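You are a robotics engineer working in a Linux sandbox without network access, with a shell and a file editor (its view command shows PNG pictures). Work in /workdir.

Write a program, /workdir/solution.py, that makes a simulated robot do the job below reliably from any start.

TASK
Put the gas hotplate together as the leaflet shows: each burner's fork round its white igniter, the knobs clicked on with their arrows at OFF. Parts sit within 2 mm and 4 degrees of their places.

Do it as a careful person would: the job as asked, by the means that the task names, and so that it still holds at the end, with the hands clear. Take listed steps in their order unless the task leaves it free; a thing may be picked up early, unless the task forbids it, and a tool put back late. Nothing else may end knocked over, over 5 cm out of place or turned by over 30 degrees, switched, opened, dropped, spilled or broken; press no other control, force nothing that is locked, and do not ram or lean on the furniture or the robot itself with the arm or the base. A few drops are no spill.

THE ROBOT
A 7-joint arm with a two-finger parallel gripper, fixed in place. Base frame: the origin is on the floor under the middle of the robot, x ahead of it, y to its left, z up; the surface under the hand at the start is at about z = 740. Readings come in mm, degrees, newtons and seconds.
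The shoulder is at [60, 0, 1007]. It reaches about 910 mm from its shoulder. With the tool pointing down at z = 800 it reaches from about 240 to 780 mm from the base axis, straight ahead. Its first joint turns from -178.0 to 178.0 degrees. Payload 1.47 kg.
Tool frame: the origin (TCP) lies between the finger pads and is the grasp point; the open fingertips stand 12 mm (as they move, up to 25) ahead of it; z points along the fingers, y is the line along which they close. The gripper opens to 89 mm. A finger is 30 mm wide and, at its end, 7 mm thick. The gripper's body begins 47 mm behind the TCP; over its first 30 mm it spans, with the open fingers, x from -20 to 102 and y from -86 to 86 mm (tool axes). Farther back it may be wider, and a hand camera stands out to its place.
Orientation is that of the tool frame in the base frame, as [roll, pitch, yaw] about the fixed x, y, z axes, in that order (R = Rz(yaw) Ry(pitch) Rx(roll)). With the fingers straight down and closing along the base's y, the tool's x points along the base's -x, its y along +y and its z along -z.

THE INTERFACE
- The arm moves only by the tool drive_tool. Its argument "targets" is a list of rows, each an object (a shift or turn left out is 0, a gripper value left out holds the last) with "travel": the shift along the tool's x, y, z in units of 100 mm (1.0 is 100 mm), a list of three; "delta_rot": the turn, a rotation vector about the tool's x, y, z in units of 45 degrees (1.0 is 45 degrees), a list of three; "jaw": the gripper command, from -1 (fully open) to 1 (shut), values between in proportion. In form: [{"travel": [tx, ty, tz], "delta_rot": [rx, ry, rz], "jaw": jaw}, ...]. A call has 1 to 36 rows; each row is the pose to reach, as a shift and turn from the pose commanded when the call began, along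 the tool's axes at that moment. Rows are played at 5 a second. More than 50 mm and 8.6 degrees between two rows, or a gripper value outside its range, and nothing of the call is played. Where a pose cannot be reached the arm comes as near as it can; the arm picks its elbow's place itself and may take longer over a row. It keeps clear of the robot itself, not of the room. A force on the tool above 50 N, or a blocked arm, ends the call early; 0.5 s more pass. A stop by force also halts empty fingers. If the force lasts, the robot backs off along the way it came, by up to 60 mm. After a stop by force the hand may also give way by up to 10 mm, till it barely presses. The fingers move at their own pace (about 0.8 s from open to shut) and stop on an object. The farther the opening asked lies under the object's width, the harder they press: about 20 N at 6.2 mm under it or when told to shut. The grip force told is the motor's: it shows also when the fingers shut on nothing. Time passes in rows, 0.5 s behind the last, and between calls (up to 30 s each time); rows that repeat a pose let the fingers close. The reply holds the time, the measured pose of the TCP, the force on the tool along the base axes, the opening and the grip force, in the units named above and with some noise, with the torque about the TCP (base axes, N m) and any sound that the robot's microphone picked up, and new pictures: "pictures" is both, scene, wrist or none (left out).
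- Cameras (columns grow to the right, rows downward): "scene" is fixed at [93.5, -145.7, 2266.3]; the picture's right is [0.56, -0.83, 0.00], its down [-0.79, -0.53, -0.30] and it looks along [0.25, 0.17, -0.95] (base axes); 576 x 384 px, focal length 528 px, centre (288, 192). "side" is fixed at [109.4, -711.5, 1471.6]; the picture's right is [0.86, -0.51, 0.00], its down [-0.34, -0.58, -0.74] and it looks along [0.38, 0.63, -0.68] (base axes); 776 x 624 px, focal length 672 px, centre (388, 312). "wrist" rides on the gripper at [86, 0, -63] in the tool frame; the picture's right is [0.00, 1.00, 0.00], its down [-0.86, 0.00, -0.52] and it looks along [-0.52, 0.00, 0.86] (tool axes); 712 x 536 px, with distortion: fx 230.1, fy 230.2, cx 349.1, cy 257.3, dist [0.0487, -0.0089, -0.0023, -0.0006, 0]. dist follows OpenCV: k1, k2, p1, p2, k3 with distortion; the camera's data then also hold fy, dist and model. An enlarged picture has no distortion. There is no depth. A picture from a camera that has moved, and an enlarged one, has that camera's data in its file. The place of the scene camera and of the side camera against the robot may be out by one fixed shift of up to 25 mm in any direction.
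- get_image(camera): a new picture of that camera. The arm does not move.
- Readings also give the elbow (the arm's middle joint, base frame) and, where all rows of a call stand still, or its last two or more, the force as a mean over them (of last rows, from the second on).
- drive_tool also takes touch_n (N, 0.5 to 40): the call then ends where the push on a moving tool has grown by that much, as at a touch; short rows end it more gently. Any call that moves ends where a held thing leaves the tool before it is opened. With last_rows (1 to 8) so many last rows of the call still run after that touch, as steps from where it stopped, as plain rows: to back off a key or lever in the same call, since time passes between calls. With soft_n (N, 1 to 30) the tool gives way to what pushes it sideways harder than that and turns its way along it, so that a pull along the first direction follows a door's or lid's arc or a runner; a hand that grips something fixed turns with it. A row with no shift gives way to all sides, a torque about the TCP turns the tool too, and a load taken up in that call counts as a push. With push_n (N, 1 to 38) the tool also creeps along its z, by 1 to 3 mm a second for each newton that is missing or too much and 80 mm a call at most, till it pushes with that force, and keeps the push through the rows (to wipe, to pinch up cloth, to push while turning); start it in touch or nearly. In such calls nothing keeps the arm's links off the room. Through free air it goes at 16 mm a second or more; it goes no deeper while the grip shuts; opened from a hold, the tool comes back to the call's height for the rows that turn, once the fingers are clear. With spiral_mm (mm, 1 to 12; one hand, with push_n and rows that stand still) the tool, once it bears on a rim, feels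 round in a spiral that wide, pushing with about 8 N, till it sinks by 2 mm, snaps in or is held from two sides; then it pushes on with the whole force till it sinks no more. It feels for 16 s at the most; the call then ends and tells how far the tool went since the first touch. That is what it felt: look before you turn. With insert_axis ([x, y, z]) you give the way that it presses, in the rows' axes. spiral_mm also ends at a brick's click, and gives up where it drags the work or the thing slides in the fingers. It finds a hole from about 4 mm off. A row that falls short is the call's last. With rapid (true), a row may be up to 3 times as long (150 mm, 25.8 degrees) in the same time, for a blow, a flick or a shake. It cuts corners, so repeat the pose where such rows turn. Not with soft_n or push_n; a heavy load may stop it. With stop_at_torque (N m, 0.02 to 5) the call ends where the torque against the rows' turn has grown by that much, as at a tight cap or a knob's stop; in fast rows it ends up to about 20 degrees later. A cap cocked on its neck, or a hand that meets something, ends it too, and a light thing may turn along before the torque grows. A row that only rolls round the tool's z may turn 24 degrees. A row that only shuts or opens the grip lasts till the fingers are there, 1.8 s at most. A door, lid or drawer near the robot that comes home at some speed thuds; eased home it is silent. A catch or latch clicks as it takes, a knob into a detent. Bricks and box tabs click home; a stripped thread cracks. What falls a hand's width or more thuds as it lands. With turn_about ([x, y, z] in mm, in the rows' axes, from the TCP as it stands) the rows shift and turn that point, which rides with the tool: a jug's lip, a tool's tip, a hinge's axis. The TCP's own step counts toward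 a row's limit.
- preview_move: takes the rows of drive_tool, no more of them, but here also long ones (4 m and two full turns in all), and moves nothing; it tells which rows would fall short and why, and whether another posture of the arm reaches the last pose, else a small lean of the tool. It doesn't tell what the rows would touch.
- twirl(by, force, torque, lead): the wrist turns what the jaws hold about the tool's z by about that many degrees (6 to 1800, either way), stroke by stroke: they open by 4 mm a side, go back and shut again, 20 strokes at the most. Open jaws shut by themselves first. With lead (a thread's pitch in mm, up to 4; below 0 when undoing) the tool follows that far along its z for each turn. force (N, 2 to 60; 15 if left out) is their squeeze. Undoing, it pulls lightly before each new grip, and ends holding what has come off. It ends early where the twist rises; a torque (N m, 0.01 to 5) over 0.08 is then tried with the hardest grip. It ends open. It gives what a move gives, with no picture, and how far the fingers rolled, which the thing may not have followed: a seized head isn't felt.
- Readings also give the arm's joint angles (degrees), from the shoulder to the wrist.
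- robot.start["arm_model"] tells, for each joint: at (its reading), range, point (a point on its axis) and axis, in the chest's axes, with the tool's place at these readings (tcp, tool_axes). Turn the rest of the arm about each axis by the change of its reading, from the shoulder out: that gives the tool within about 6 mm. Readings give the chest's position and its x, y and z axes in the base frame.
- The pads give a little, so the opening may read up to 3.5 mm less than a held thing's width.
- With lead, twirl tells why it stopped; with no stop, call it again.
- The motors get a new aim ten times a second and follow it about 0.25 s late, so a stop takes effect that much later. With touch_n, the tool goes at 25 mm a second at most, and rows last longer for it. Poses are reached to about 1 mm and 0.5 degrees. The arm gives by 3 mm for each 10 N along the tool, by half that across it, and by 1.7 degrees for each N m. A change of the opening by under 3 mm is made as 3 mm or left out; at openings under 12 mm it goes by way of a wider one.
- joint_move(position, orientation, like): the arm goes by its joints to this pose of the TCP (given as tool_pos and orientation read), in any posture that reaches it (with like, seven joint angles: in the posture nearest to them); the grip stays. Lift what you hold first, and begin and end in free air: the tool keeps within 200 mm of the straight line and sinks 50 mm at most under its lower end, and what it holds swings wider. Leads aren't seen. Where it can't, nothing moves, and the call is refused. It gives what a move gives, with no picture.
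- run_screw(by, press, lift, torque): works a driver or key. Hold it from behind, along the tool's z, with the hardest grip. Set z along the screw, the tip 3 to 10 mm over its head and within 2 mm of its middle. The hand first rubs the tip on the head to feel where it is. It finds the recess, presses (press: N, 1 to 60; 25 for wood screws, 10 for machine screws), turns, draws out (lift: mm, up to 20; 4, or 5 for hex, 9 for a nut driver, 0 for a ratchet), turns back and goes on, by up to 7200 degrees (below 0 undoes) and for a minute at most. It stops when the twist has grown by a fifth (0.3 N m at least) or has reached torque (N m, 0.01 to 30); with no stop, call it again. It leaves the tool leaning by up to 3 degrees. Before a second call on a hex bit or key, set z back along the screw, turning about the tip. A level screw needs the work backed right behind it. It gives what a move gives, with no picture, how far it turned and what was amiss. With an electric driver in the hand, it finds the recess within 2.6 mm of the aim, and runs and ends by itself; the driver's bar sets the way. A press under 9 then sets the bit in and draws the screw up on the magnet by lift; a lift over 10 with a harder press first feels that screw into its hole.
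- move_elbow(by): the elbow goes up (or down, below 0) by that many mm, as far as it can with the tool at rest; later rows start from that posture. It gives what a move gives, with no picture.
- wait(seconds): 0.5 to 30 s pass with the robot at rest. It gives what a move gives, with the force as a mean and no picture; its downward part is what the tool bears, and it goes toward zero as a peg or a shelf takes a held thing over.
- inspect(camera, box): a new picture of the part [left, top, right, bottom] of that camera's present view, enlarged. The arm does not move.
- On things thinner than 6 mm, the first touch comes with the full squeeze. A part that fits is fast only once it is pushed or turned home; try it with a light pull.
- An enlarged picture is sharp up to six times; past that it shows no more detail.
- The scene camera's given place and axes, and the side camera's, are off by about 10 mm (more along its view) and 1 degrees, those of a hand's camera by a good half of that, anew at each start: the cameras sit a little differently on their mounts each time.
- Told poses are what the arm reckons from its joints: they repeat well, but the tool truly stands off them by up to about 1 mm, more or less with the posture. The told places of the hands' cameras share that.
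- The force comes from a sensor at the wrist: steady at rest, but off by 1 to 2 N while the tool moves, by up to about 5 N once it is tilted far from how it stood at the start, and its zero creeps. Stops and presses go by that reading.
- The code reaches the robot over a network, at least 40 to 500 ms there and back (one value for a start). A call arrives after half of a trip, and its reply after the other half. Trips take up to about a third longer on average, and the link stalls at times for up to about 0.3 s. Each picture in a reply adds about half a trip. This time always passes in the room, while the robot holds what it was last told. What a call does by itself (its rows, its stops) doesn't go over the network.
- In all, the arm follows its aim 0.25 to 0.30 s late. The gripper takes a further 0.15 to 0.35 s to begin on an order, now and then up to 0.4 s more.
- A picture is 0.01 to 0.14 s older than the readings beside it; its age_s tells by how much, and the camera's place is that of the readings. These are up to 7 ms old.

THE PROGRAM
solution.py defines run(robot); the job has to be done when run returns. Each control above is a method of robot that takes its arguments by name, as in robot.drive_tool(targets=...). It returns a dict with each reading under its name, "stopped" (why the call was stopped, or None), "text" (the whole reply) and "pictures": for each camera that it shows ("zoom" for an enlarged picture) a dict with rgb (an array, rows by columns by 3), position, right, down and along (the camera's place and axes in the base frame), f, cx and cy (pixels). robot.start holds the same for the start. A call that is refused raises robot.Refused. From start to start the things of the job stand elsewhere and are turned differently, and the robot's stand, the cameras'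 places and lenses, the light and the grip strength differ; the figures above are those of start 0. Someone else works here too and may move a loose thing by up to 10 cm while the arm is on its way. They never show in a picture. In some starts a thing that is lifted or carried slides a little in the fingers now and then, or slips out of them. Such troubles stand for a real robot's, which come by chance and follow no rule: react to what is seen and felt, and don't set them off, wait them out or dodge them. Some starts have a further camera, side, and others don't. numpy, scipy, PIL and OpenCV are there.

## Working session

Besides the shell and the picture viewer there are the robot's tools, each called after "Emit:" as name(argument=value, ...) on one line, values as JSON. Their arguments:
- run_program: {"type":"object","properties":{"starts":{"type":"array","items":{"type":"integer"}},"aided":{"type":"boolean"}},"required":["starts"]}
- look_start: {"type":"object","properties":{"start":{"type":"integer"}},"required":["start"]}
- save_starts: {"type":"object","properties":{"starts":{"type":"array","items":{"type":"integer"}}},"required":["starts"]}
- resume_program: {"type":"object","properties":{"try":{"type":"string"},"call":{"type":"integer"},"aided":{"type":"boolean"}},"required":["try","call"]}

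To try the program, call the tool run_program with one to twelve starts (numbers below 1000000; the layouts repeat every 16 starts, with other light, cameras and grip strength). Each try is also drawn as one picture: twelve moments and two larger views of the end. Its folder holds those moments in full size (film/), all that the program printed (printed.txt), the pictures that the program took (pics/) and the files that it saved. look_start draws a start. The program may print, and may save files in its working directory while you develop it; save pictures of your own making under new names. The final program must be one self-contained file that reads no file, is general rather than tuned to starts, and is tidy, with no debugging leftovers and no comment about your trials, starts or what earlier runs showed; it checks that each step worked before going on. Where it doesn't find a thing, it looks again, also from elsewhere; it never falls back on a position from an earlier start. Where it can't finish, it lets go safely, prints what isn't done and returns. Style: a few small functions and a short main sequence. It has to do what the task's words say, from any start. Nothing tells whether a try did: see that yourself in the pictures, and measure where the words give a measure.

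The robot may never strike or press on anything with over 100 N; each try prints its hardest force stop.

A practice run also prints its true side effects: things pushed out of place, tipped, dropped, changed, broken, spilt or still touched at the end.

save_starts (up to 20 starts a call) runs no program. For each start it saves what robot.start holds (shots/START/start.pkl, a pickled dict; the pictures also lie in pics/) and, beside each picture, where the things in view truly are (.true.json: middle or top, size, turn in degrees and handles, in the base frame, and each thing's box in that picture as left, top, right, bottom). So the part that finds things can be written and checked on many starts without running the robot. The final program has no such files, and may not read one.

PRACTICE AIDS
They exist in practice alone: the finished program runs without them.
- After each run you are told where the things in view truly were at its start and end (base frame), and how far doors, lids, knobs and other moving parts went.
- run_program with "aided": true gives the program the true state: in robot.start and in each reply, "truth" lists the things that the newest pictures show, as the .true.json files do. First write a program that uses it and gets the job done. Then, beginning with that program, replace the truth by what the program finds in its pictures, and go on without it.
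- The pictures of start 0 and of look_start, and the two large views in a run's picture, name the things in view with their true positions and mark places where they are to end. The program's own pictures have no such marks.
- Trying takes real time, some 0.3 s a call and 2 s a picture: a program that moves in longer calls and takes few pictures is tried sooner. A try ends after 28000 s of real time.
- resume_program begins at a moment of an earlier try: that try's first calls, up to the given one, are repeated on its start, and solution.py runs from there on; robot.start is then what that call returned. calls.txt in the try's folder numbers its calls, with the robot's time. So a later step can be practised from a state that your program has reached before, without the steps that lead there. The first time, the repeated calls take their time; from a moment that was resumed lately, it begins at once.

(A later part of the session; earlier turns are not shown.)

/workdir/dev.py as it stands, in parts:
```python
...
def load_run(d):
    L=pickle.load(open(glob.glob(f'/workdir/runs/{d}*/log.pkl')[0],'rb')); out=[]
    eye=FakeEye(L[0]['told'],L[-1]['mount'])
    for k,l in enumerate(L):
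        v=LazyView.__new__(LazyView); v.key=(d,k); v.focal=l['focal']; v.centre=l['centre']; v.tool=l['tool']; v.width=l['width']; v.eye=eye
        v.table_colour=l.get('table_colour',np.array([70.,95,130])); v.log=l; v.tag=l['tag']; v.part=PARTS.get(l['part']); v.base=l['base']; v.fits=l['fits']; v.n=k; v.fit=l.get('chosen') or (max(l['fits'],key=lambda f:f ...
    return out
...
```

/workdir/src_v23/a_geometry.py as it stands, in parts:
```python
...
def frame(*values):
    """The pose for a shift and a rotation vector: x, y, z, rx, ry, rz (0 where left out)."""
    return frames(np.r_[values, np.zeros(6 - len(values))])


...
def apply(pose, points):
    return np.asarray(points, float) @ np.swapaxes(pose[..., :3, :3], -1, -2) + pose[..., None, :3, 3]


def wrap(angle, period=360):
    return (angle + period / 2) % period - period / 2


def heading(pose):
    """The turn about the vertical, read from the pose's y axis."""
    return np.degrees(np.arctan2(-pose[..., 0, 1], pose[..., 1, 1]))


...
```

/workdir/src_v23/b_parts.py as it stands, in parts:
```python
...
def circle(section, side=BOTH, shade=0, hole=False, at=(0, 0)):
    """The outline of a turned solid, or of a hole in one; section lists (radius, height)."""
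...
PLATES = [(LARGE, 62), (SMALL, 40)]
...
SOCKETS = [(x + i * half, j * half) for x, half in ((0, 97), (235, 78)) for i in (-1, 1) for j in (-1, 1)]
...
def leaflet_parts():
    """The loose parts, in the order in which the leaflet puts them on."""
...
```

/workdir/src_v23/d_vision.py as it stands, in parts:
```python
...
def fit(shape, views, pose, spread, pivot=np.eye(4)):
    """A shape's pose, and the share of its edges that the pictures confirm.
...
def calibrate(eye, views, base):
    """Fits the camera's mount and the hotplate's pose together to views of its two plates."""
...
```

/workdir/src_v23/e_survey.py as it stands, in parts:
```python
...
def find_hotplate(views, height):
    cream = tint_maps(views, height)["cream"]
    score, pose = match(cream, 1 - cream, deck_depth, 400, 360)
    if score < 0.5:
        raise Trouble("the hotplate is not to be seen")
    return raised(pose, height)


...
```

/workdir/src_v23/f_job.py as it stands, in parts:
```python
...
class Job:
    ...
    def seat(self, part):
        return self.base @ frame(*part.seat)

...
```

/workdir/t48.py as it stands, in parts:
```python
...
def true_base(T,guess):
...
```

Emit:
run_program(starts=[238,213,216,210,226,229,235,239,232,230,215,223])

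```text
start 238: the program ran to its end; ended at 152 s after 75 calls; force stops 0; side effects: none; picture: runs/031_start238/film.png
truly, at the start (base frame, mm): hotplate base middle [433.0, 69.0, 789.0], turned -89.0 degrees; large drip ring middle [400.0, 447.0, 747.0], turned -99.0 degrees; large burner body middle [743.0, 239.0, 756.0], turned 92.0 degrees; large flame ring middle [675.0, 115.0, 748.0], turned -97.0 degrees; black ring cap middle [731.0, -9.0, 747.0], turned -88.0 degrees; inner flame crown middle [417.0, 669.0, 750.0], turned 144.0 degrees; inner burner disc middle [381.0, 599.0, 747.0], turned 136.0 degrees; large grate middle [666.0, 525.0, 774.0], turned -167.0 degrees; small drip ring middle [483.0, -473.0, 747.0], turned -179.0 degrees; small burner body middle [709.0, -233.0, 755.0], turned 100.0 degrees; small flame ring middle [718.0, -134.0, 748.0], turned -48.0 degrees; small burner disc middle [642.0, -463.0, 747.0], turned 89.0 degrees; small grate middle [560.0, -300.0, 774.0], turned -92.0 degrees; red gas knob middle [289.0, -485.0, 754.0], turned 12.0 degrees; red gas knob middle [370.0, -297.0, 754.0], turned 77.0 degrees; red gas knob middle [438.0, -323.0, 754.0], turned -112.0 degrees
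truly, at the end (base frame, mm): hotplate base middle [433.0, 69.0, 789.0], turned -89.0 degrees; large drip ring middle [400.0, 447.0, 747.0], turned -99.0 degrees; large burner body middle [743.0, 239.0, 756.0], turned 92.0 degrees; large flame ring middle [675.0, 115.0, 748.0], turned -97.0 degrees; black ring cap middle [731.0, -9.0, 747.0], turned -88.0 degrees; inner flame crown middle [417.0, 669.0, 750.0], turned 144.0 degrees; inner burner disc middle [381.0, 599.0, 747.0], turned 136.0 degrees; large grate middle [666.0, 525.0, 774.0], turned -167.0 degrees; small drip ring middle [483.0, -473.0, 747.0], turned -179.0 degrees; small burner body middle [709.0, -233.0, 755.0], turned 100.0 degrees; small flame ring middle [718.0, -134.0, 748.0], turned -48.0 degrees; small burner disc middle [642.0, -463.0, 747.0], turned 89.0 degrees; small grate middle [560.0, -300.0, 774.0], turned -92.0 degrees; red gas knob middle [289.0, -485.0, 754.0], turned 12.0 degrees; red gas knob middle [370.0, -297.0, 754.0], turned 77.0 degrees; red gas knob middle [438.0, -323.0, 754.0], turned -112.0 degrees
ok

start 213: the program ran to its end; ended at 124 s after 75 calls; force stops 0; side effects: none; picture: runs/031_start213/film.png
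truly, at the start (base frame, mm): hotplate base middle [418.0, 79.0, 789.0], turned -92.0 degrees; large drip ring middle [365.0, 453.0, 747.0], turned 178.0 degrees; large burner body middle [699.0, 203.0, 756.0], turned -169.0 degrees; large flame ring middle [696.0, 52.0, 748.0], turned -100.0 degrees; black ring cap middle [718.0, -73.0, 747.0], turned -179.0 degrees; inner flame crown middle [451.0, 594.0, 750.0], turned 125.0 degrees; inner burner disc middle [328.0, 622.0, 747.0], turned -24.0 degrees; large grate middle [630.0, 487.0, 774.0], turned 118.0 degrees; small drip ring middle [382.0, -284.0, 747.0], turned -22.0 degrees; small burner body middle [847.0, -240.0, 755.0], turned 153.0 degrees; small flame ring middle [771.0, -371.0, 748.0], turned 70.0 degrees; small burner disc middle [638.0, -205.0, 747.0], turned 98.0 degrees; small grate middle [602.0, -396.0, 774.0], turned 57.0 degrees; red gas knob middle [309.0, -459.0, 754.0], turned 91.0 degrees; red gas knob middle [421.0, -513.0, 754.0], turned -165.0 degrees; red gas knob middle [372.0, -428.0, 754.0], turned 56.0 degrees
truly, at the end (base frame, mm): hotplate base middle [418.0, 79.0, 789.0], turned -92.0 degrees; large drip ring middle [365.0, 453.0, 747.0], turned 178.0 degrees; large burner body middle [699.0, 203.0, 756.0], turned -169.0 degrees; large flame ring middle [696.0, 52.0, 748.0], turned -100.0 degrees; black ring cap middle [718.0, -73.0, 747.0], turned -179.0 degrees; inner flame crown middle [451.0, 594.0, 750.0], turned 125.0 degrees; inner burner disc middle [328.0, 622.0, 747.0], turned -24.0 degrees; large grate middle [630.0, 487.0, 774.0], turned 118.0 degrees; small drip ring middle [382.0, -284.0, 747.0], turned -22.0 degrees; small burner body middle [847.0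, -240.0, 755.0], turned 153.0 degrees; small flame ring middle [771.0, -371.0, 748.0], turned 70.0 degrees; small burner disc middle [638.0, -205.0, 747.0], turned 98.0 degrees; small grate middle [602.0, -396.0, 774.0], turned 57.0 degrees; red gas knob middle [309.0, -459.0, 754.0], turned 91.0 degrees; red gas knob middle [421.0, -513.0, 754.0], turned -165.0 degrees; red gas knob middle [372.0, -428.0, 754.0], turned 56.0 degrees
ok

start 216: the program ran to its end; ended at 128 s after 75 calls; force stops 0; side effects: none; picture: runs/031_start216/film.png
truly, at the start (base frame, mm): hotplate base middle [421.0, 23.0, 789.0], turned -92.0 degrees; large drip ring middle [400.0, 424.0, 747.0], turned 22.0 degrees; large burner body middle [735.0, 213.0, 756.0], turned -81.0 degrees; large flame ring middle [678.0, 77.0, 748.0], turned -96.0 degrees; black ring cap middle [748.0, -57.0, 747.0], turned -95.0 degrees; inner flame crown middle [375.0, 588.0, 750.0], turned 161.0 degrees; inner burner disc middle [298.0, 590.0, 747.0], turned 171.0 degrees; large grate middle [657.0, 398.0, 774.0], turned 96.0 degrees; small drip ring middle [375.0, -317.0, 747.0], turned -1.0 degrees; small burner body middle [677.0, -210.0, 755.0], turned -113.0 degrees; small flame ring middle [829.0, -216.0, 748.0], turned 140.0 degrees; small burner disc middle [725.0, -314.0, 747.0], turned -113.0 degrees; small grate middle [582.0, -483.0, 774.0], turned -90.0 degrees; red gas knob middle [349.0, -471.0, 754.0], turned 179.0 degrees; red gas knob middle [460.0, -527.0, 754.0], turned -159.0 degrees; red gas knob middle [499.0, -352.0, 754.0], turned 18.0 degrees
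truly, at the end (base frame, mm): hotplate base middle [421.0, 23.0, 789.0], turned -92.0 degrees; large drip ring middle [400.0, 424.0, 747.0], turned 22.0 degrees; large burner body middle [735.0, 213.0, 756.0], turned -81.0 degrees; large flame ring middle [678.0, 77.0, 748.0], turned -96.0 degrees; black ring cap middle [748.0, -57.0, 747.0], turned -95.0 degrees; inner flame crown middle [375.0, 588.0, 750.0], turned 161.0 degrees; inner burner disc middle [298.0, 590.0, 747.0], turned 171.0 degrees; large grate middle [657.0, 398.0, 774.0], turned 96.0 degrees; small drip ring middle [375.0, -317.0, 747.0], turned -1.0 degrees; small burner body middle [677.0, -210.0, 755.0], turned -113.0 degrees; small flame ring middle [829.0, -216.0, 748.0], turned 140.0 degrees; small burner disc middle [725.0, -314.0, 747.0], turned -113.0 degrees; small grate middle [582.0, -483.0, 774.0], turned -90.0 degrees; red gas knob middle [349.0, -471.0, 754.0], turned 179.0 degrees; red gas knob middle [460.0, -527.0, 754.0], turned -159.0 degrees; red gas knob middle [499.0, -352.0, 754.0], turned 18.0 degrees
ok

start 210: the program ran to its end; ended at 136 s after 75 calls; force stops 0; side effects: none; picture: runs/031_start210/film.png
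truly, at the start (base frame, mm): hotplate base middle [419.0, 110.0, 789.0], turned -89.0 degrees; large drip ring middle [457.0, 499.0, 747.0], turned -109.0 degrees; large burner body middle [706.0, 320.0, 756.0], turned -87.0 degrees; large flame ring middle [676.0, 198.0, 748.0], turned -98.0 degrees; black ring cap middle [686.0, -33.0, 747.0], turned -158.0 degrees; inner flame crown middle [408.0, 671.0, 750.0], turned -67.0 degrees; inner burner disc middle [301.0, 614.0, 747.0], turned -25.0 degrees; large grate middle [737.0, 534.0, 774.0], turned -121.0 degrees; small drip ring middle [348.0, -218.0, 747.0], turned -81.0 degrees; small burner body middle [723.0, -167.0, 755.0], turned -175.0 degrees; small flame ring middle [727.0, -333.0, 748.0], turned 114.0 degrees; small burner disc middle [515.0, -421.0, 747.0], turned 78.0 degrees; small grate middle [570.0, -232.0, 774.0], turned -87.0 degrees; red gas knob middle [311.0, -341.0, 754.0], turned -103.0 degrees; red gas knob middle [418.0, -437.0, 754.0], turned 29.0 degrees; red gas knob middle [429.0, -347.0, 754.0], turned 104.0 degrees
truly, at the end (base frame, mm): hotplate base middle [419.0, 110.0, 789.0], turned -89.0 degrees; large drip ring middle [457.0, 499.0, 747.0], turned -109.0 degrees; large burner body middle [706.0, 320.0, 756.0], turned -87.0 degrees; large flame ring middle [676.0, 198.0, 748.0], turned -98.0 degrees; black ring cap middle [686.0, -33.0, 747.0], turned -158.0 degrees; inner flame crown middle [408.0, 671.0, 750.0], turned -67.0 degrees; inner burner disc middle [301.0, 614.0, 747.0], turned -25.0 degrees; large grate middle [737.0, 534.0, 774.0], turned -121.0 degrees; small drip ring middle [348.0, -218.0, 747.0], turned -81.0 degrees; small burner body middle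 [723.0, -167.0, 755.0], turned -175.0 degrees; small flame ring middle [727.0, -333.0, 748.0], turned 114.0 degrees; small burner disc middle [515.0, -421.0, 747.0], turned 78.0 degrees; small grate middle [570.0, -232.0, 774.0], turned -87.0 degrees; red gas knob middle [311.0, -341.0, 754.0], turned -103.0 degrees; red gas knob middle [418.0, -437.0, 754.0], turned 29.0 degrees; red gas knob middle [429.0, -347.0, 754.0], turned 104.0 degrees
ok

start 226: the program ran to its end; ended at 139 s after 76 calls; force stops 0; side effects: none; picture: runs/031_start226/film.png
truly, at the start (base frame, mm): hotplate base middle [419.0, 110.0, 789.0], turned -89.0 degrees; large drip ring middle [457.0, 499.0, 747.0], turned -109.0 degrees; large burner body middle [706.0, 320.0, 756.0], turned -87.0 degrees; large flame ring middle [676.0, 198.0, 748.0], turned -98.0 degrees; black ring cap middle [686.0, -33.0, 747.0], turned -158.0 degrees; inner flame crown middle [408.0, 671.0, 750.0], turned -67.0 degrees; inner burner disc middle [301.0, 614.0, 747.0], turned -25.0 degrees; large grate middle [737.0, 534.0, 774.0], turned -121.0 degrees; small drip ring middle [348.0, -218.0, 747.0], turned -81.0 degrees; small burner body middle [723.0, -167.0, 755.0], turned -175.0 degrees; small flame ring middle [727.0, -333.0, 748.0], turned 114.0 degrees; small burner disc middle [515.0, -421.0, 747.0], turned 78.0 degrees; small grate middle [570.0, -232.0, 774.0], turned -87.0 degrees; red gas knob middle [311.0, -341.0, 754.0], turned -103.0 degrees; red gas knob middle [418.0, -437.0, 754.0], turned 29.0 degrees; red gas knob middle [429.0, -347.0, 754.0], turned 104.0 degrees
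truly, at the end (base frame, mm): hotplate base middle [419.0, 110.0, 789.0], turned -89.0 degrees; large drip ring middle [457.0, 499.0, 747.0], turned -109.0 degrees; large burner body middle [706.0, 320.0, 756.0], turned -87.0 degrees; large flame ring middle [676.0, 198.0, 748.0], turned -98.0 degrees; black ring cap middle [686.0, -33.0, 747.0], turned -158.0 degrees; inner flame crown middle [408.0, 671.0, 750.0], turned -67.0 degrees; inner burner disc middle [301.0, 614.0, 747.0], turned -25.0 degrees; large grate middle [737.0, 534.0, 774.0], turned -121.0 degrees; small drip ring middle [348.0, -218.0, 747.0], turned -81.0 degrees; small burner body middle [723.0, -167.0, 755.0], turned -175.0 degrees; small flame ring middle [727.0, -333.0, 748.0], turned 114.0 degrees; small burner disc middle [515.0, -421.0, 747.0], turned 78.0 degrees; small grate middle [570.0, -232.0, 774.0], turned -87.0 degrees; red gas knob middle [311.0, -341.0, 754.0], turned -103.0 degrees; red gas knob middle [418.0, -437.0, 754.0], turned 29.0 degrees; red gas knob middle [429.0, -347.0, 754.0], turned 104.0 degrees
ok

start 229: the program ran to its end; ended at 151 s after 75 calls; force stops 0; side effects: none; picture: runs/031_start229/film.png
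truly, at the start (base frame, mm): hotplate base middle [418.0, 79.0, 789.0], turned -92.0 degrees; large drip ring middle [365.0, 453.0, 747.0], turned 178.0 degrees; large burner body middle [699.0, 203.0, 756.0], turned -169.0 degrees; large flame ring middle [696.0, 52.0, 748.0], turned -100.0 degrees; black ring cap middle [718.0, -73.0, 747.0], turned -179.0 degrees; inner flame crown middle [451.0, 594.0, 750.0], turned 125.0 degrees; inner burner disc middle [328.0, 622.0, 747.0], turned -24.0 degrees; large grate middle [630.0, 487.0, 774.0], turned 118.0 degrees; small drip ring middle [382.0, -284.0, 747.0], turned -22.0 degrees; small burner body middle [847.0, -240.0, 755.0], turned 153.0 degrees; small flame ring middle [771.0, -371.0, 748.0], turned 70.0 degrees; small burner disc middle [638.0, -205.0, 747.0], turned 98.0 degrees; small grate middle [602.0, -396.0, 774.0], turned 57.0 degrees; red gas knob middle [309.0, -459.0, 754.0], turned 91.0 degrees; red gas knob middle [421.0, -513.0, 754.0], turned -165.0 degrees; red gas knob middle [372.0, -428.0, 754.0], turned 56.0 degrees
truly, at the end (base frame, mm): hotplate base middle [418.0, 79.0, 789.0], turned -92.0 degrees; large drip ring middle [365.0, 453.0, 747.0], turned 178.0 degrees; large burner body middle [699.0, 203.0, 756.0], turned -169.0 degrees; large flame ring middle [696.0, 52.0, 748.0], turned -100.0 degrees; black ring cap middle [718.0, -73.0, 747.0], turned -179.0 degrees; inner flame crown middle [451.0, 594.0, 750.0], turned 125.0 degrees; inner burner disc middle [328.0, 622.0, 747.0], turned -24.0 degrees; large grate middle [630.0, 487.0, 774.0], turned 118.0 degrees; small drip ring middle [382.0, -284.0, 747.0], turned -22.0 degrees; small burner body middle [847.0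, -240.0, 755.0], turned 153.0 degrees; small flame ring middle [771.0, -371.0, 748.0], turned 70.0 degrees; small burner disc middle [638.0, -205.0, 747.0], turned 98.0 degrees; small grate middle [602.0, -396.0, 774.0], turned 57.0 degrees; red gas knob middle [309.0, -459.0, 754.0], turned 91.0 degrees; red gas knob middle [421.0, -513.0, 754.0], turned -165.0 degrees; red gas knob middle [372.0, -428.0, 754.0], turned 56.0 degrees
ok

start 235: the program ran to its end; ended at 133 s after 75 calls; force stops 0; side effects: none; picture: runs/031_start235/film.png
truly, at the start (base frame, mm): hotplate base middle [446.0, -30.0, 789.0], turned -90.0 degrees; large drip ring middle [310.0, 346.0, 747.0], turned -86.0 degrees; large burner body middle [719.0, 179.0, 756.0], turned -78.0 degrees; large flame ring middle [699.0, 33.0, 748.0], turned -84.0 degrees; black ring cap middle [693.0, -134.0, 747.0], turned -111.0 degrees; inner flame crown middle [300.0, 489.0, 750.0], turned -115.0 degrees; inner burner disc middle [523.0, 254.0, 747.0], turned 71.0 degrees; large grate middle [587.0, 426.0, 774.0], turned 10.0 degrees; small drip ring middle [357.0, -378.0, 747.0], turned -72.0 degrees; small burner body middle [696.0, -261.0, 755.0], turned -95.0 degrees; small flame ring middle [799.0, -424.0, 748.0], turned 83.0 degrees; small burner disc middle [710.0, -396.0, 747.0], turned 162.0 degrees; small grate middle [547.0, -374.0, 774.0], turned 90.0 degrees; red gas knob middle [374.0, -516.0, 754.0], turned 95.0 degrees; red gas knob middle [525.0, -497.0, 754.0], turned 22.0 degrees; red gas knob middle [437.0, -567.0, 754.0], turned -127.0 degrees
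truly, at the end (base frame, mm): hotplate base middle [446.0, -30.0, 789.0], turned -90.0 degrees; large drip ring middle [310.0, 346.0, 747.0], turned -86.0 degrees; large burner body middle [719.0, 179.0, 756.0], turned -78.0 degrees; large flame ring middle [699.0, 33.0, 748.0], turned -84.0 degrees; black ring cap middle [693.0, -134.0, 747.0], turned -111.0 degrees; inner flame crown middle [300.0, 489.0, 750.0], turned -115.0 degrees; inner burner disc middle [523.0, 254.0, 747.0], turned 71.0 degrees; large grate middle [587.0, 426.0, 774.0], turned 10.0 degrees; small drip ring middle [357.0, -378.0, 747.0], turned -72.0 degrees; small burner body middle [696.0, -261.0, 755.0], turned -95.0 degrees; small flame ring middle [799.0, -424.0, 748.0], turned 83.0 degrees; small burner disc middle [710.0, -396.0, 747.0], turned 162.0 degrees; small grate middle [547.0, -374.0, 774.0], turned 90.0 degrees; red gas knob middle [374.0, -516.0, 754.0], turned 95.0 degrees; red gas knob middle [525.0, -497.0, 754.0], turned 22.0 degrees; red gas knob middle [437.0, -567.0, 754.0], turned -127.0 degrees
ok

start 239: the program ran to its end; ended at 127 s after 75 calls; force stops 0; side effects: none; picture: runs/031_start239/film.png
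truly, at the start (base frame, mm): hotplate base middle [433.0, 81.0, 789.0], turned -90.0 degrees; large drip ring middle [357.0, 452.0, 747.0], turned -83.0 degrees; large burner body middle [710.0, 271.0, 756.0], turned -79.0 degrees; large flame ring middle [672.0, 119.0, 748.0], turned -92.0 degrees; black ring cap middle [748.0, -15.0, 747.0], turned 158.0 degrees; inner flame crown middle [303.0, 616.0, 750.0], turned -149.0 degrees; inner burner disc middle [443.0, 611.0, 747.0], turned -108.0 degrees; large grate middle [599.0, 454.0, 774.0], turned -90.0 degrees; small drip ring middle [350.0, -244.0, 747.0], turned -11.0 degrees; small burner body middle [709.0, -193.0, 755.0], turned -7.0 degrees; small flame ring middle [753.0, -386.0, 748.0], turned -107.0 degrees; small burner disc middle [813.0, -264.0, 747.0], turned -155.0 degrees; small grate middle [542.0, -278.0, 774.0], turned -97.0 degrees; red gas knob middle [335.0, -385.0, 754.0], turned 2.0 degrees; red gas knob middle [418.0, -452.0, 754.0], turned 24.0 degrees; red gas knob middle [478.0, -426.0, 754.0], turned 156.0 degrees
truly, at the end (base frame, mm): hotplate base middle [433.0, 81.0, 789.0], turned -90.0 degrees; large drip ring middle [357.0, 452.0, 747.0], turned -83.0 degrees; large burner body middle [710.0, 271.0, 756.0], turned -79.0 degrees; large flame ring middle [672.0, 119.0, 748.0], turned -92.0 degrees; black ring cap middle [748.0, -15.0, 747.0], turned 158.0 degrees; inner flame crown middle [303.0, 616.0, 750.0], turned -149.0 degrees; inner burner disc middle [443.0, 611.0, 747.0], turned -108.0 degrees; large grate middle [599.0, 454.0, 774.0], turned -90.0 degrees; small drip ring middle [350.0, -244.0, 747.0], turned -11.0 degrees; small burner body middle [709.0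, -193.0, 755.0], turned -7.0 degrees; small flame ring middle [753.0, -386.0, 748.0], turned -107.0 degrees; small burner disc middle [813.0, -264.0, 747.0], turned -155.0 degrees; small grate middle [542.0, -278.0, 774.0], turned -97.0 degrees; red gas knob middle [335.0, -385.0, 754.0], turned 2.0 degrees; red gas knob middle [418.0, -452.0, 754.0], turned 24.0 degrees; red gas knob middle [478.0, -426.0, 754.0], turned 156.0 degrees
ok

start 232: the program ran to its end; ended at 149 s after 75 calls; force stops 0; side effects: none; picture: runs/031_start232/film.png
truly, at the start (base frame, mm): hotplate base middle [421.0, 23.0, 789.0], turned -92.0 degrees; large drip ring middle [400.0, 424.0, 747.0], turned 22.0 degrees; large burner body middle [735.0, 213.0, 756.0], turned -81.0 degrees; large flame ring middle [678.0, 77.0, 748.0], turned -96.0 degrees; black ring cap middle [748.0, -57.0, 747.0], turned -95.0 degrees; inner flame crown middle [375.0, 588.0, 750.0], turned 161.0 degrees; inner burner disc middle [298.0, 590.0, 747.0], turned 171.0 degrees; large grate middle [657.0, 398.0, 774.0], turned 96.0 degrees; small drip ring middle [375.0, -317.0, 747.0], turned -1.0 degrees; small burner body middle [677.0, -210.0, 755.0], turned -113.0 degrees; small flame ring middle [829.0, -216.0, 748.0], turned 140.0 degrees; small burner disc middle [725.0, -314.0, 747.0], turned -113.0 degrees; small grate middle [582.0, -483.0, 774.0], turned -90.0 degrees; red gas knob middle [349.0, -471.0, 754.0], turned 179.0 degrees; red gas knob middle [460.0, -527.0, 754.0], turned -159.0 degrees; red gas knob middle [499.0, -352.0, 754.0], turned 18.0 degrees
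truly, at the end (base frame, mm): hotplate base middle [421.0, 23.0, 789.0], turned -92.0 degrees; large drip ring middle [400.0, 424.0, 747.0], turned 22.0 degrees; large burner body middle [735.0, 213.0, 756.0], turned -81.0 degrees; large flame ring middle [678.0, 77.0, 748.0], turned -96.0 degrees; black ring cap middle [748.0, -57.0, 747.0], turned -95.0 degrees; inner flame crown middle [375.0, 588.0, 750.0], turned 161.0 degrees; inner burner disc middle [298.0, 590.0, 747.0], turned 171.0 degrees; large grate middle [657.0, 398.0, 774.0], turned 96.0 degrees; small drip ring middle [375.0, -317.0, 747.0], turned -1.0 degrees; small burner body middle [677.0, -210.0, 755.0], turned -113.0 degrees; small flame ring middle [829.0, -216.0, 748.0], turned 140.0 degrees; small burner disc middle [725.0, -314.0, 747.0], turned -113.0 degrees; small grate middle [582.0, -483.0, 774.0], turned -90.0 degrees; red gas knob middle [349.0, -471.0, 754.0], turned 179.0 degrees; red gas knob middle [460.0, -527.0, 754.0], turned -159.0 degrees; red gas knob middle [499.0, -352.0, 754.0], turned 18.0 degrees
ok

start 230: the program ran to its end; ended at 143 s after 75 calls; force stops 0; side effects: none; picture: runs/031_start230/film.png
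truly, at the start (base frame, mm): hotplate base middle [425.0, 22.0, 789.0], turned -88.0 degrees; large drip ring middle [360.0, 376.0, 747.0], turned -91.0 degrees; large burner body middle [724.0, 208.0, 756.0], turned 118.0 degrees; large flame ring middle [669.0, 71.0, 748.0], turned -91.0 degrees; black ring cap middle [725.0, -76.0, 747.0], turned -125.0 degrees; inner flame crown middle [535.0, 560.0, 750.0], turned 15.0 degrees; inner burner disc middle [384.0, 575.0, 747.0], turned 157.0 degrees; large grate middle [634.0, 406.0, 774.0], turned -175.0 degrees; small drip ring middle [328.0, -322.0, 747.0], turned -102.0 degrees; small burner body middle [677.0, -252.0, 755.0], turned -111.0 degrees; small flame ring middle [458.0, -306.0, 748.0], turned -13.0 degrees; small burner disc middle [823.0, -329.0, 747.0], turned -126.0 degrees; small grate middle [614.0, -469.0, 774.0], turned -1.0 degrees; red gas knob middle [364.0, -458.0, 754.0], turned -37.0 degrees; red gas knob middle [385.0, -525.0, 754.0], turned -46.0 degrees; red gas knob middle [451.0, -439.0, 754.0], turned -115.0 degrees
truly, at the end (base frame, mm): hotplate base middle [425.0, 22.0, 789.0], turned -88.0 degrees; large drip ring middle [360.0, 376.0, 747.0], turned -91.0 degrees; large burner body middle [724.0, 208.0, 756.0], turned 118.0 degrees; large flame ring middle [669.0, 71.0, 748.0], turned -91.0 degrees; black ring cap middle [725.0, -76.0, 747.0], turned -125.0 degrees; inner flame crown middle [535.0, 560.0, 750.0], turned 15.0 degrees; inner burner disc middle [384.0, 575.0, 747.0], turned 157.0 degrees; large grate middle [634.0, 406.0, 774.0], turned -175.0 degrees; small drip ring middle [328.0, -322.0, 747.0], turned -102.0 degrees; small burner body middle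 [677.0, -252.0, 755.0], turned -111.0 degrees; small flame ring middle [458.0, -306.0, 748.0], turned -13.0 degrees; small burner disc middle [823.0, -329.0, 747.0], turned -126.0 degrees; small grate middle [614.0, -469.0, 774.0], turned -1.0 degrees; red gas knob middle [364.0, -458.0, 754.0], turned -37.0 degrees; red gas knob middle [385.0, -525.0, 754.0], turned -46.0 degrees; red gas knob middle [451.0, -439.0, 754.0], turned -115.0 degrees
ok

start 215: the program ran to its end; ended at 140 s after 75 calls; force stops 0; side effects: none; picture: runs/031_start215/film.png
truly, at the start (base frame, mm): hotplate base middle [445.0, 70.0, 789.0], turned -90.0 degrees; large drip ring middle [387.0, 418.0, 747.0], turned -88.0 degrees; large burner body middle [719.0, 216.0, 756.0], turned -72.0 degrees; large flame ring middle [715.0, 71.0, 748.0], turned -176.0 degrees; black ring cap middle [745.0, -53.0, 747.0], turned -86.0 degrees; inner flame crown middle [323.0, 631.0, 750.0], turned 63.0 degrees; inner burner disc middle [437.0, 578.0, 747.0], turned -140.0 degrees; large grate middle [679.0, 541.0, 774.0], turned 68.0 degrees; small drip ring middle [360.0, -275.0, 747.0], turned -1.0 degrees; small burner body middle [712.0, -168.0, 755.0], turned 96.0 degrees; small flame ring middle [856.0, -231.0, 748.0], turned -48.0 degrees; small burner disc middle [720.0, -312.0, 747.0], turned 151.0 degrees; small grate middle [562.0, -332.0, 774.0], turned -84.0 degrees; red gas knob middle [436.0, -524.0, 754.0], turned 40.0 degrees; red gas knob middle [351.0, -467.0, 754.0], turned 25.0 degrees; red gas knob middle [498.0, -508.0, 754.0], turned -31.0 degrees
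truly, at the end (base frame, mm): hotplate base middle [445.0, 70.0, 789.0], turned -90.0 degrees; large drip ring middle [387.0, 418.0, 747.0], turned -88.0 degrees; large burner body middle [719.0, 216.0, 756.0], turned -72.0 degrees; large flame ring middle [715.0, 71.0, 748.0], turned -176.0 degrees; black ring cap middle [745.0, -53.0, 747.0], turned -86.0 degrees; inner flame crown middle [323.0, 631.0, 750.0], turned 63.0 degrees; inner burner disc middle [437.0, 578.0, 747.0], turned -140.0 degrees; large grate middle [679.0, 541.0, 774.0], turned 68.0 degrees; small drip ring middle [360.0, -275.0, 747.0], turned -1.0 degrees; small burner body middle [712.0, -168.0, 755.0], turned 96.0 degrees; small flame ring middle [856.0, -231.0, 748.0], turned -48.0 degrees; small burner disc middle [720.0, -312.0, 747.0], turned 151.0 degrees; small grate middle [562.0, -332.0, 774.0], turned -84.0 degrees; red gas knob middle [436.0, -524.0, 754.0], turned 40.0 degrees; red gas knob middle [351.0, -467.0, 754.0], turned 25.0 degrees; red gas knob middle [498.0, -508.0, 754.0], turned -31.0 degrees
ok

start 223: the program ran to its end; ended at 144 s after 75 calls; force stops 0; side effects: none; picture: runs/031_start223/film.png
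truly, at the start (base frame, mm): hotplate base middle [433.0, 81.0, 789.0], turned -90.0 degrees; large drip ring middle [357.0, 452.0, 747.0], turned -83.0 degrees; large burner body middle [710.0, 271.0, 756.0], turned -79.0 degrees; large flame ring middle [672.0, 119.0, 748.0], turned -92.0 degrees; black ring cap middle [748.0, -15.0, 747.0], turned 158.0 degrees; inner flame crown middle [303.0, 616.0, 750.0], turned -149.0 degrees; inner burner disc middle [443.0, 611.0, 747.0], turned -108.0 degrees; large grate middle [599.0, 454.0, 774.0], turned -90.0 degrees; small drip ring middle [350.0, -244.0, 747.0], turned -11.0 degrees; small burner body middle [709.0, -193.0, 755.0], turned -7.0 degrees; small flame ring middle [753.0, -386.0, 748.0], turned -107.0 degrees; small burner disc middle [813.0, -264.0, 747.0], turned -155.0 degrees; small grate middle [542.0, -278.0, 774.0], turned -97.0 degrees; red gas knob middle [335.0, -385.0, 754.0], turned 2.0 degrees; red gas knob middle [418.0, -452.0, 754.0], turned 24.0 degrees; red gas knob middle [478.0, -426.0, 754.0], turned 156.0 degrees
truly, at the end (base frame, mm): hotplate base middle [433.0, 81.0, 789.0], turned -90.0 degrees; large drip ring middle [357.0, 452.0, 747.0], turned -83.0 degrees; large burner body middle [710.0, 271.0, 756.0], turned -79.0 degrees; large flame ring middle [672.0, 119.0, 748.0], turned -92.0 degrees; black ring cap middle [748.0, -15.0, 747.0], turned 158.0 degrees; inner flame crown middle [303.0, 616.0, 750.0], turned -149.0 degrees; inner burner disc middle [443.0, 611.0, 747.0], turned -108.0 degrees; large grate middle [599.0, 454.0, 774.0], turned -90.0 degrees; small drip ring middle [350.0, -244.0, 747.0], turned -11.0 degrees; small burner body middle [709.0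, -193.0, 755.0], turned -7.0 degrees; small flame ring middle [753.0, -386.0, 748.0], turned -107.0 degrees; small burner disc middle [813.0, -264.0, 747.0], turned -155.0 degrees; small grate middle [542.0, -278.0, 774.0], turned -97.0 degrees; red gas knob middle [335.0, -385.0, 754.0], turned 2.0 degrees; red gas knob middle [418.0, -452.0, 754.0], turned 24.0 degrees; red gas knob middle [478.0, -426.0, 754.0], turned 156.0 degrees
ok
```

```bash
cd /workdir; export OMP_NUM_THREADS=1 OPENBLAS_NUM_THREADS=1; cat > t50.py <<'E'
from t48 import *
from multiprocessing import Pool
cv2.setNumThreads(1)
REF={238:'030',213:'022',216:'022',210:'021',226:'023',229:'023',235:'030',239:'030',232:'030',230:'023',215:'030',223:'022'}
def socket_edges(k): return np.vstack([circle([(11,0),(11,6)],at=at) for at in SOCKETS[4*k:4*k+4]]+[circle([(8,6)],at=at) for at in SOCKETS[4*k:4*k+4]])
def one(s):
    V=load_run(f'031_start{s}'); R=load_run(f'{REF[s]}_start{s}'); eye=V[0].eye; eye2=R[0].eye
    T=max((v.log['truth'] for v in R[-10:][::-1] if v.log['truth']),key=len); tb=true_base(T,R[-1].base)
    tag=lambda t:[v for v in V if v.tag==t]
    old=tag('measure_hotplate'); b0=tag('both0'); b1=tag('both1')[::-1]; pl=tag('plate0')+tag('plate1')
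    rough=find_hotplate(V[:5],800)
    sets={'old':old,'all12':b0+b1,'six':[b0[0],b0[1],b0[4],b1[3],b1[2],b1[5]],'eight':[b0[0],b0[1],b0[3],b0[4],b1[0],b1[3],b1[2],b1[5]],'old+2':old+pl}
    rev={}
    for v in R:
        if v.tag=='review' and v.fit and v.fit['views']==1 and v.log['parts'][11][1]:
            ps=[p for p in leaflet_parts()[:12] if len(p.shape)==v.fit['n']]
            if ps:
                p=min(ps,key=lambda q:norm(apply(tb,[q.seat])[0]-v.fit['pose'][:3,3])); rev[p.name]=(p,v)
    out={}
    for name,views in sets.items():
        eye.mount=eye.told_mount; base,q=calibrate(eye,views,rough); eye2.mount=eye.mount
        e={0:[],1:[]}
        for p,v in rev.values():
            pose,_=fit(p.shape,[v],v.fit['pose'],np.array((1.5,1.5,1.5,2,2,2*bool(p.period))))
            t=[t for t in T if t['name']==p.name][0]; l=apply(inv(tb),[t['centre']])[0,:2]-p.seat[:2]
            e[int(p.seat[0]>0)].append((inv(base)@pose)[:2,3]-p.seat[:2]-l)
        sysm=np.r_[np.mean(e[0],0),np.mean(e[1],0)]
        loc=[];plo=[];four=[]
        for k,(at,r) in enumerate(PLATES):
            for lst,sh,vs in((loc,socket_edges(k),tag('socket%d'%k)),(plo,circle([(r-0.2,0),(r-0.2,3.8),(r-1.4,5)],shade=-1,at=at),tag('plate%d'%k)),(four,socket_edges(k),tag('four%d'%k))):
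                b,qq=fit(sh,vs,base,np.array((2,2,1,0,0,.5)),frame(*at)); lst+=list((inv(base@frame(*at))@b@frame(*at))[:2,3])
        out[name]=np.r_[sysm,loc,plo,four,wrap(heading(base)-heading(tb)),q]
    return out
if __name__=='__main__':
    with Pool(2) as p: O=p.map(one,list(REF))
    pickle.dump(O,open('t50.pkl','wb'))
    for name in O[0]:
        A=np.array([o[name] for o in O]); print(name)
        if name in('old','eight'):
            for s,a in zip(REF,A): print('  ',s,a[:4].round(1),'sock',a[4:8].round(1),'plate',a[8:12].round(1),'yaw %.2f q %.2f'%(a[16],a[17]))
        for lab,X in(('plain',A[:,:4]),('socket',A[:,:4]-A[:,4:8]),('plate',A[:,:4]-A[:,8:12]),('four',A[:,:4]-A[:,12:16])): print('  ',lab,'mean',X.mean(0),'sd',X.std(0),'rms %.2f'%np.sqrt((X**2).mean()*2))
E
time python t50.py
```

```text
multiprocessing.pool.RemoteTraceback: 
"""
Traceback (most recent call last):
  File "/workdir/t50.py", line 15, in one
    if v.tag=='review' and v.fit and v.fit['views']==1 and v.log['parts'][11][1]:
                                     ~~~~~^^^^^^^^^
KeyError: 'views'
"""

The above exception was the direct cause of the following exception:

Traceback (most recent call last):
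  File "/workdir/t50.py", line 35, in <module>
    with Pool(2) as p: O=p.map(one,list(REF))
                         ~~~~~^^^^^^^^^^^^^^^
KeyError: 'views'

real	1m7.581s
user	2m7.726s
sys	0m1.991s
```

```bash
cd /workdir; export OMP_NUM_THREADS=1 OPENBLAS_NUM_THREADS=1; sed -i "s/v.fit\['views'\]==1 and/R[v.n-1].fits and/" t50.py; time python t50.py
```

```text
old
   238 [ 0.4 -0.9  0.6  1.6] sock [ 0.2 -1.6 -0.5  0.5] plate [ 0.  -1.6 -0.5  0.4] yaw -0.64 q 0.98
   213 [ 0.4 -0.4  0.6 -1. ] sock [ 0.2  0.   0.6 -0.3] plate [-0.   0.1  0.6 -0.3] yaw 0.05 q 0.99
   216 [ 0.5  0.8  0.4 -0.8] sock [ 0.3  0.5 -0.1 -0.5] plate [ 0.2  0.7 -0.2 -0.5] yaw 0.27 q 0.98
   210 [ 0.8  0.7  0.8 -0.5] sock [-0.1  0.5 -0.3 -0.2] plate [-0.2  0.7 -0.4 -0.2] yaw 0.23 q 0.98
   226 [ 1.   0.4  0.5 -0.2] sock [ 0.6  0.3 -0.1  0. ] plate [ 0.4  0.3 -0.2 -0.1] yaw 0.11 q 0.98
   229 [ 0.7 -0.6 -0.2  0.1] sock [ 0.2 -0.7 -0.2  0.3] plate [ 0.1 -0.6 -0.2  0.3] yaw -0.17 q 0.98
   235 [-0.3  0.9  0.3 -0.5] sock [-0.   0.5  0.1 -0.7] plate [-0.   0.6  0.  -0.6] yaw 0.17 q 0.98
   239 [ 0.5 -0.2  0.1 -0.2] sock [0.2 0.1 0.2 0.2] plate [0.1 0.2 0.2 0.2] yaw 0.00 q 0.97
   232 [ 0.4  0.4  0.4 -0.8] sock [ 0.2  0.2  0.4 -0.6] plate [ 0.2  0.4  0.3 -0.7] yaw 0.28 q 0.98
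   230 [0.4 0.2 0.6 0.4] sock [-0.1 -0.2  0.6  0.6] plate [-0.2 -0.1  0.5  0.6] yaw -0.11 q 0.98
   215 [ 0.  -0.5  0.5  0.3] sock [ 0.3 -0.1  0.7  0.6] plate [ 0.2 -0.1  0.7  0.6] yaw -0.08 q 0.98
   223 [ 0.2 -0.1  0.7 -0.4] sock [ 0.1  0.1 -0.  -0.3] plate [ 0.   0.3 -0.1 -0.3] yaw 0.07 q 0.98
   plain mean [ 0.41  0.05  0.44 -0.18] sd [0.34 0.57 0.27 0.68] rms 0.83
   socket mean [ 0.24  0.07  0.33 -0.16] sd [0.33 0.34 0.45 0.42] rms 0.63
   plate mean [ 0.35 -0.02  0.38 -0.14] sd [0.35 0.35 0.46 0.44] rms 0.69
   four mean [ 0.68 -0.51  0.44 -0.33] sd [0.7  0.87 0.67 0.52] rms 1.22
all12
   plain mean [ 0.5  -0.08  0.45 -0.37] sd [0.42 0.3  0.35 0.34] rms 0.74
   socket mean [ 0.27 -0.01  0.33 -0.24] sd [0.35 0.34 0.44 0.41] rms 0.65
   plate mean [ 0.37 -0.08  0.37 -0.19] sd [0.37 0.35 0.45 0.43] rms 0.69
   four mean [ 0.79 -0.34  0.02 -0.59] sd [0.79 0.55 0.61 0.43] rms 1.13
six
   plain mean [ 0.49 -0.11  0.44 -0.38] sd [0.45 0.32 0.36 0.33] rms 0.75
   socket mean [ 0.23 -0.02  0.3  -0.23] sd [0.36 0.36 0.45 0.42] rms 0.64
   plate mean [ 0.35 -0.09  0.36 -0.19] sd [0.37 0.35 0.46 0.43] rms 0.69
   four mean [ 0.6  -0.5   0.04 -0.64] sd [0.7  0.86 0.7  0.64] rms 1.26
eight
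   238 [ 1.1 -0.7  1.2  0.5] sock [ 0.9 -1.4  0.1 -0.4] plate [ 0.8 -1.4  0.  -0.5] yaw -0.37 q 0.86
   213 [ 0.4 -0.5  0.5 -0.9] sock [ 0.1 -0.   0.4 -0.1] plate [-0.1  0.   0.4 -0.1] yaw 0.01 q 0.99
   216 [ 0.6  0.3  0.4 -0.7] sock [ 0.3  0.1 -0.1 -0.3] plate [ 0.3  0.1 -0.1 -0.3] yaw 0.11 q 0.98
   210 [ 1.2  0.1  1.1 -0.5] sock [ 0.2 -0.1 -0.1 -0.2] plate [ 0.1  0.1 -0.1 -0.2] yaw 0.10 q 0.98
   226 [ 0.9  0.2  0.3 -0.4] sock [ 0.2  0.1 -0.4 -0. ] plate [ 0.1  0.1 -0.5 -0.1] yaw 0.12 q 0.93
   229 [ 0.6 -0.2 -0.2 -0.6] sock [ 0.  -0.2 -0.1 -0.3] plate [-0.  -0.1 -0.2 -0.3] yaw 0.12 q 0.94
   235 [-0.   0.1  0.5 -0.2] sock [ 0.2 -0.2  0.3 -0.3] plate [ 0.3 -0.2  0.2 -0.3] yaw -0.13 q 0.97
   239 [ 0.5 -0.2  0.  -0.6] sock [ 0.2  0.1  0.1 -0.1] plate [-0.   0.2  0.1 -0.2] yaw 0.11 q 0.98
   232 [ 0.4  0.2  0.3 -0.4] sock [ 0.3  0.1  0.4 -0.2] plate [ 0.2  0.3  0.3 -0.2] yaw 0.15 q 0.97
   230 [ 0.3  0.4  0.5 -0.1] sock [-0.1  0.1  0.5  0.1] plate [-0.3  0.2  0.4  0.1] yaw 0.09 q 0.98
   215 [-0.3 -0.1  0.2 -0.3] sock [-0.   0.3  0.3  0.1] plate [-0.1  0.3  0.4  0. ] yaw 0.19 q 0.93
   223 [ 0.3 -0.4  0.7 -0.4] sock [ 0.3 -0.   0.  -0.1] plate [ 0.1  0.1 -0.  -0.2] yaw -0.01 q 0.98
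   plain mean [ 0.48 -0.09  0.44 -0.39] sd [0.42 0.33 0.38 0.35] rms 0.76
   socket mean [ 0.26 -0.    0.33 -0.23] sd [0.35 0.35 0.44 0.41] rms 0.65
   plate mean [ 0.37 -0.08  0.37 -0.19] sd [0.37 0.35 0.45 0.43] rms 0.69
   four mean [ 0.7  -0.35  0.08 -0.52] sd [0.77 0.5  0.66 0.57] rms 1.12
old+2
   plain mean [ 0.4  -0.    0.42 -0.15] sd [0.37 0.46 0.3  0.58] rms 0.75
   socket mean [ 0.24  0.07  0.33 -0.16] sd [0.34 0.34 0.45 0.42] rms 0.64
   plate mean [ 0.35 -0.02  0.38 -0.14] sd [0.36 0.35 0.46 0.44] rms 0.69
   four mean [ 0.7  -0.52  0.43 -0.35] sd [0.72 0.79 0.64 0.56] rms 1.21
real	1m30.946s
user	2m57.982s
sys	0m1.579s
```

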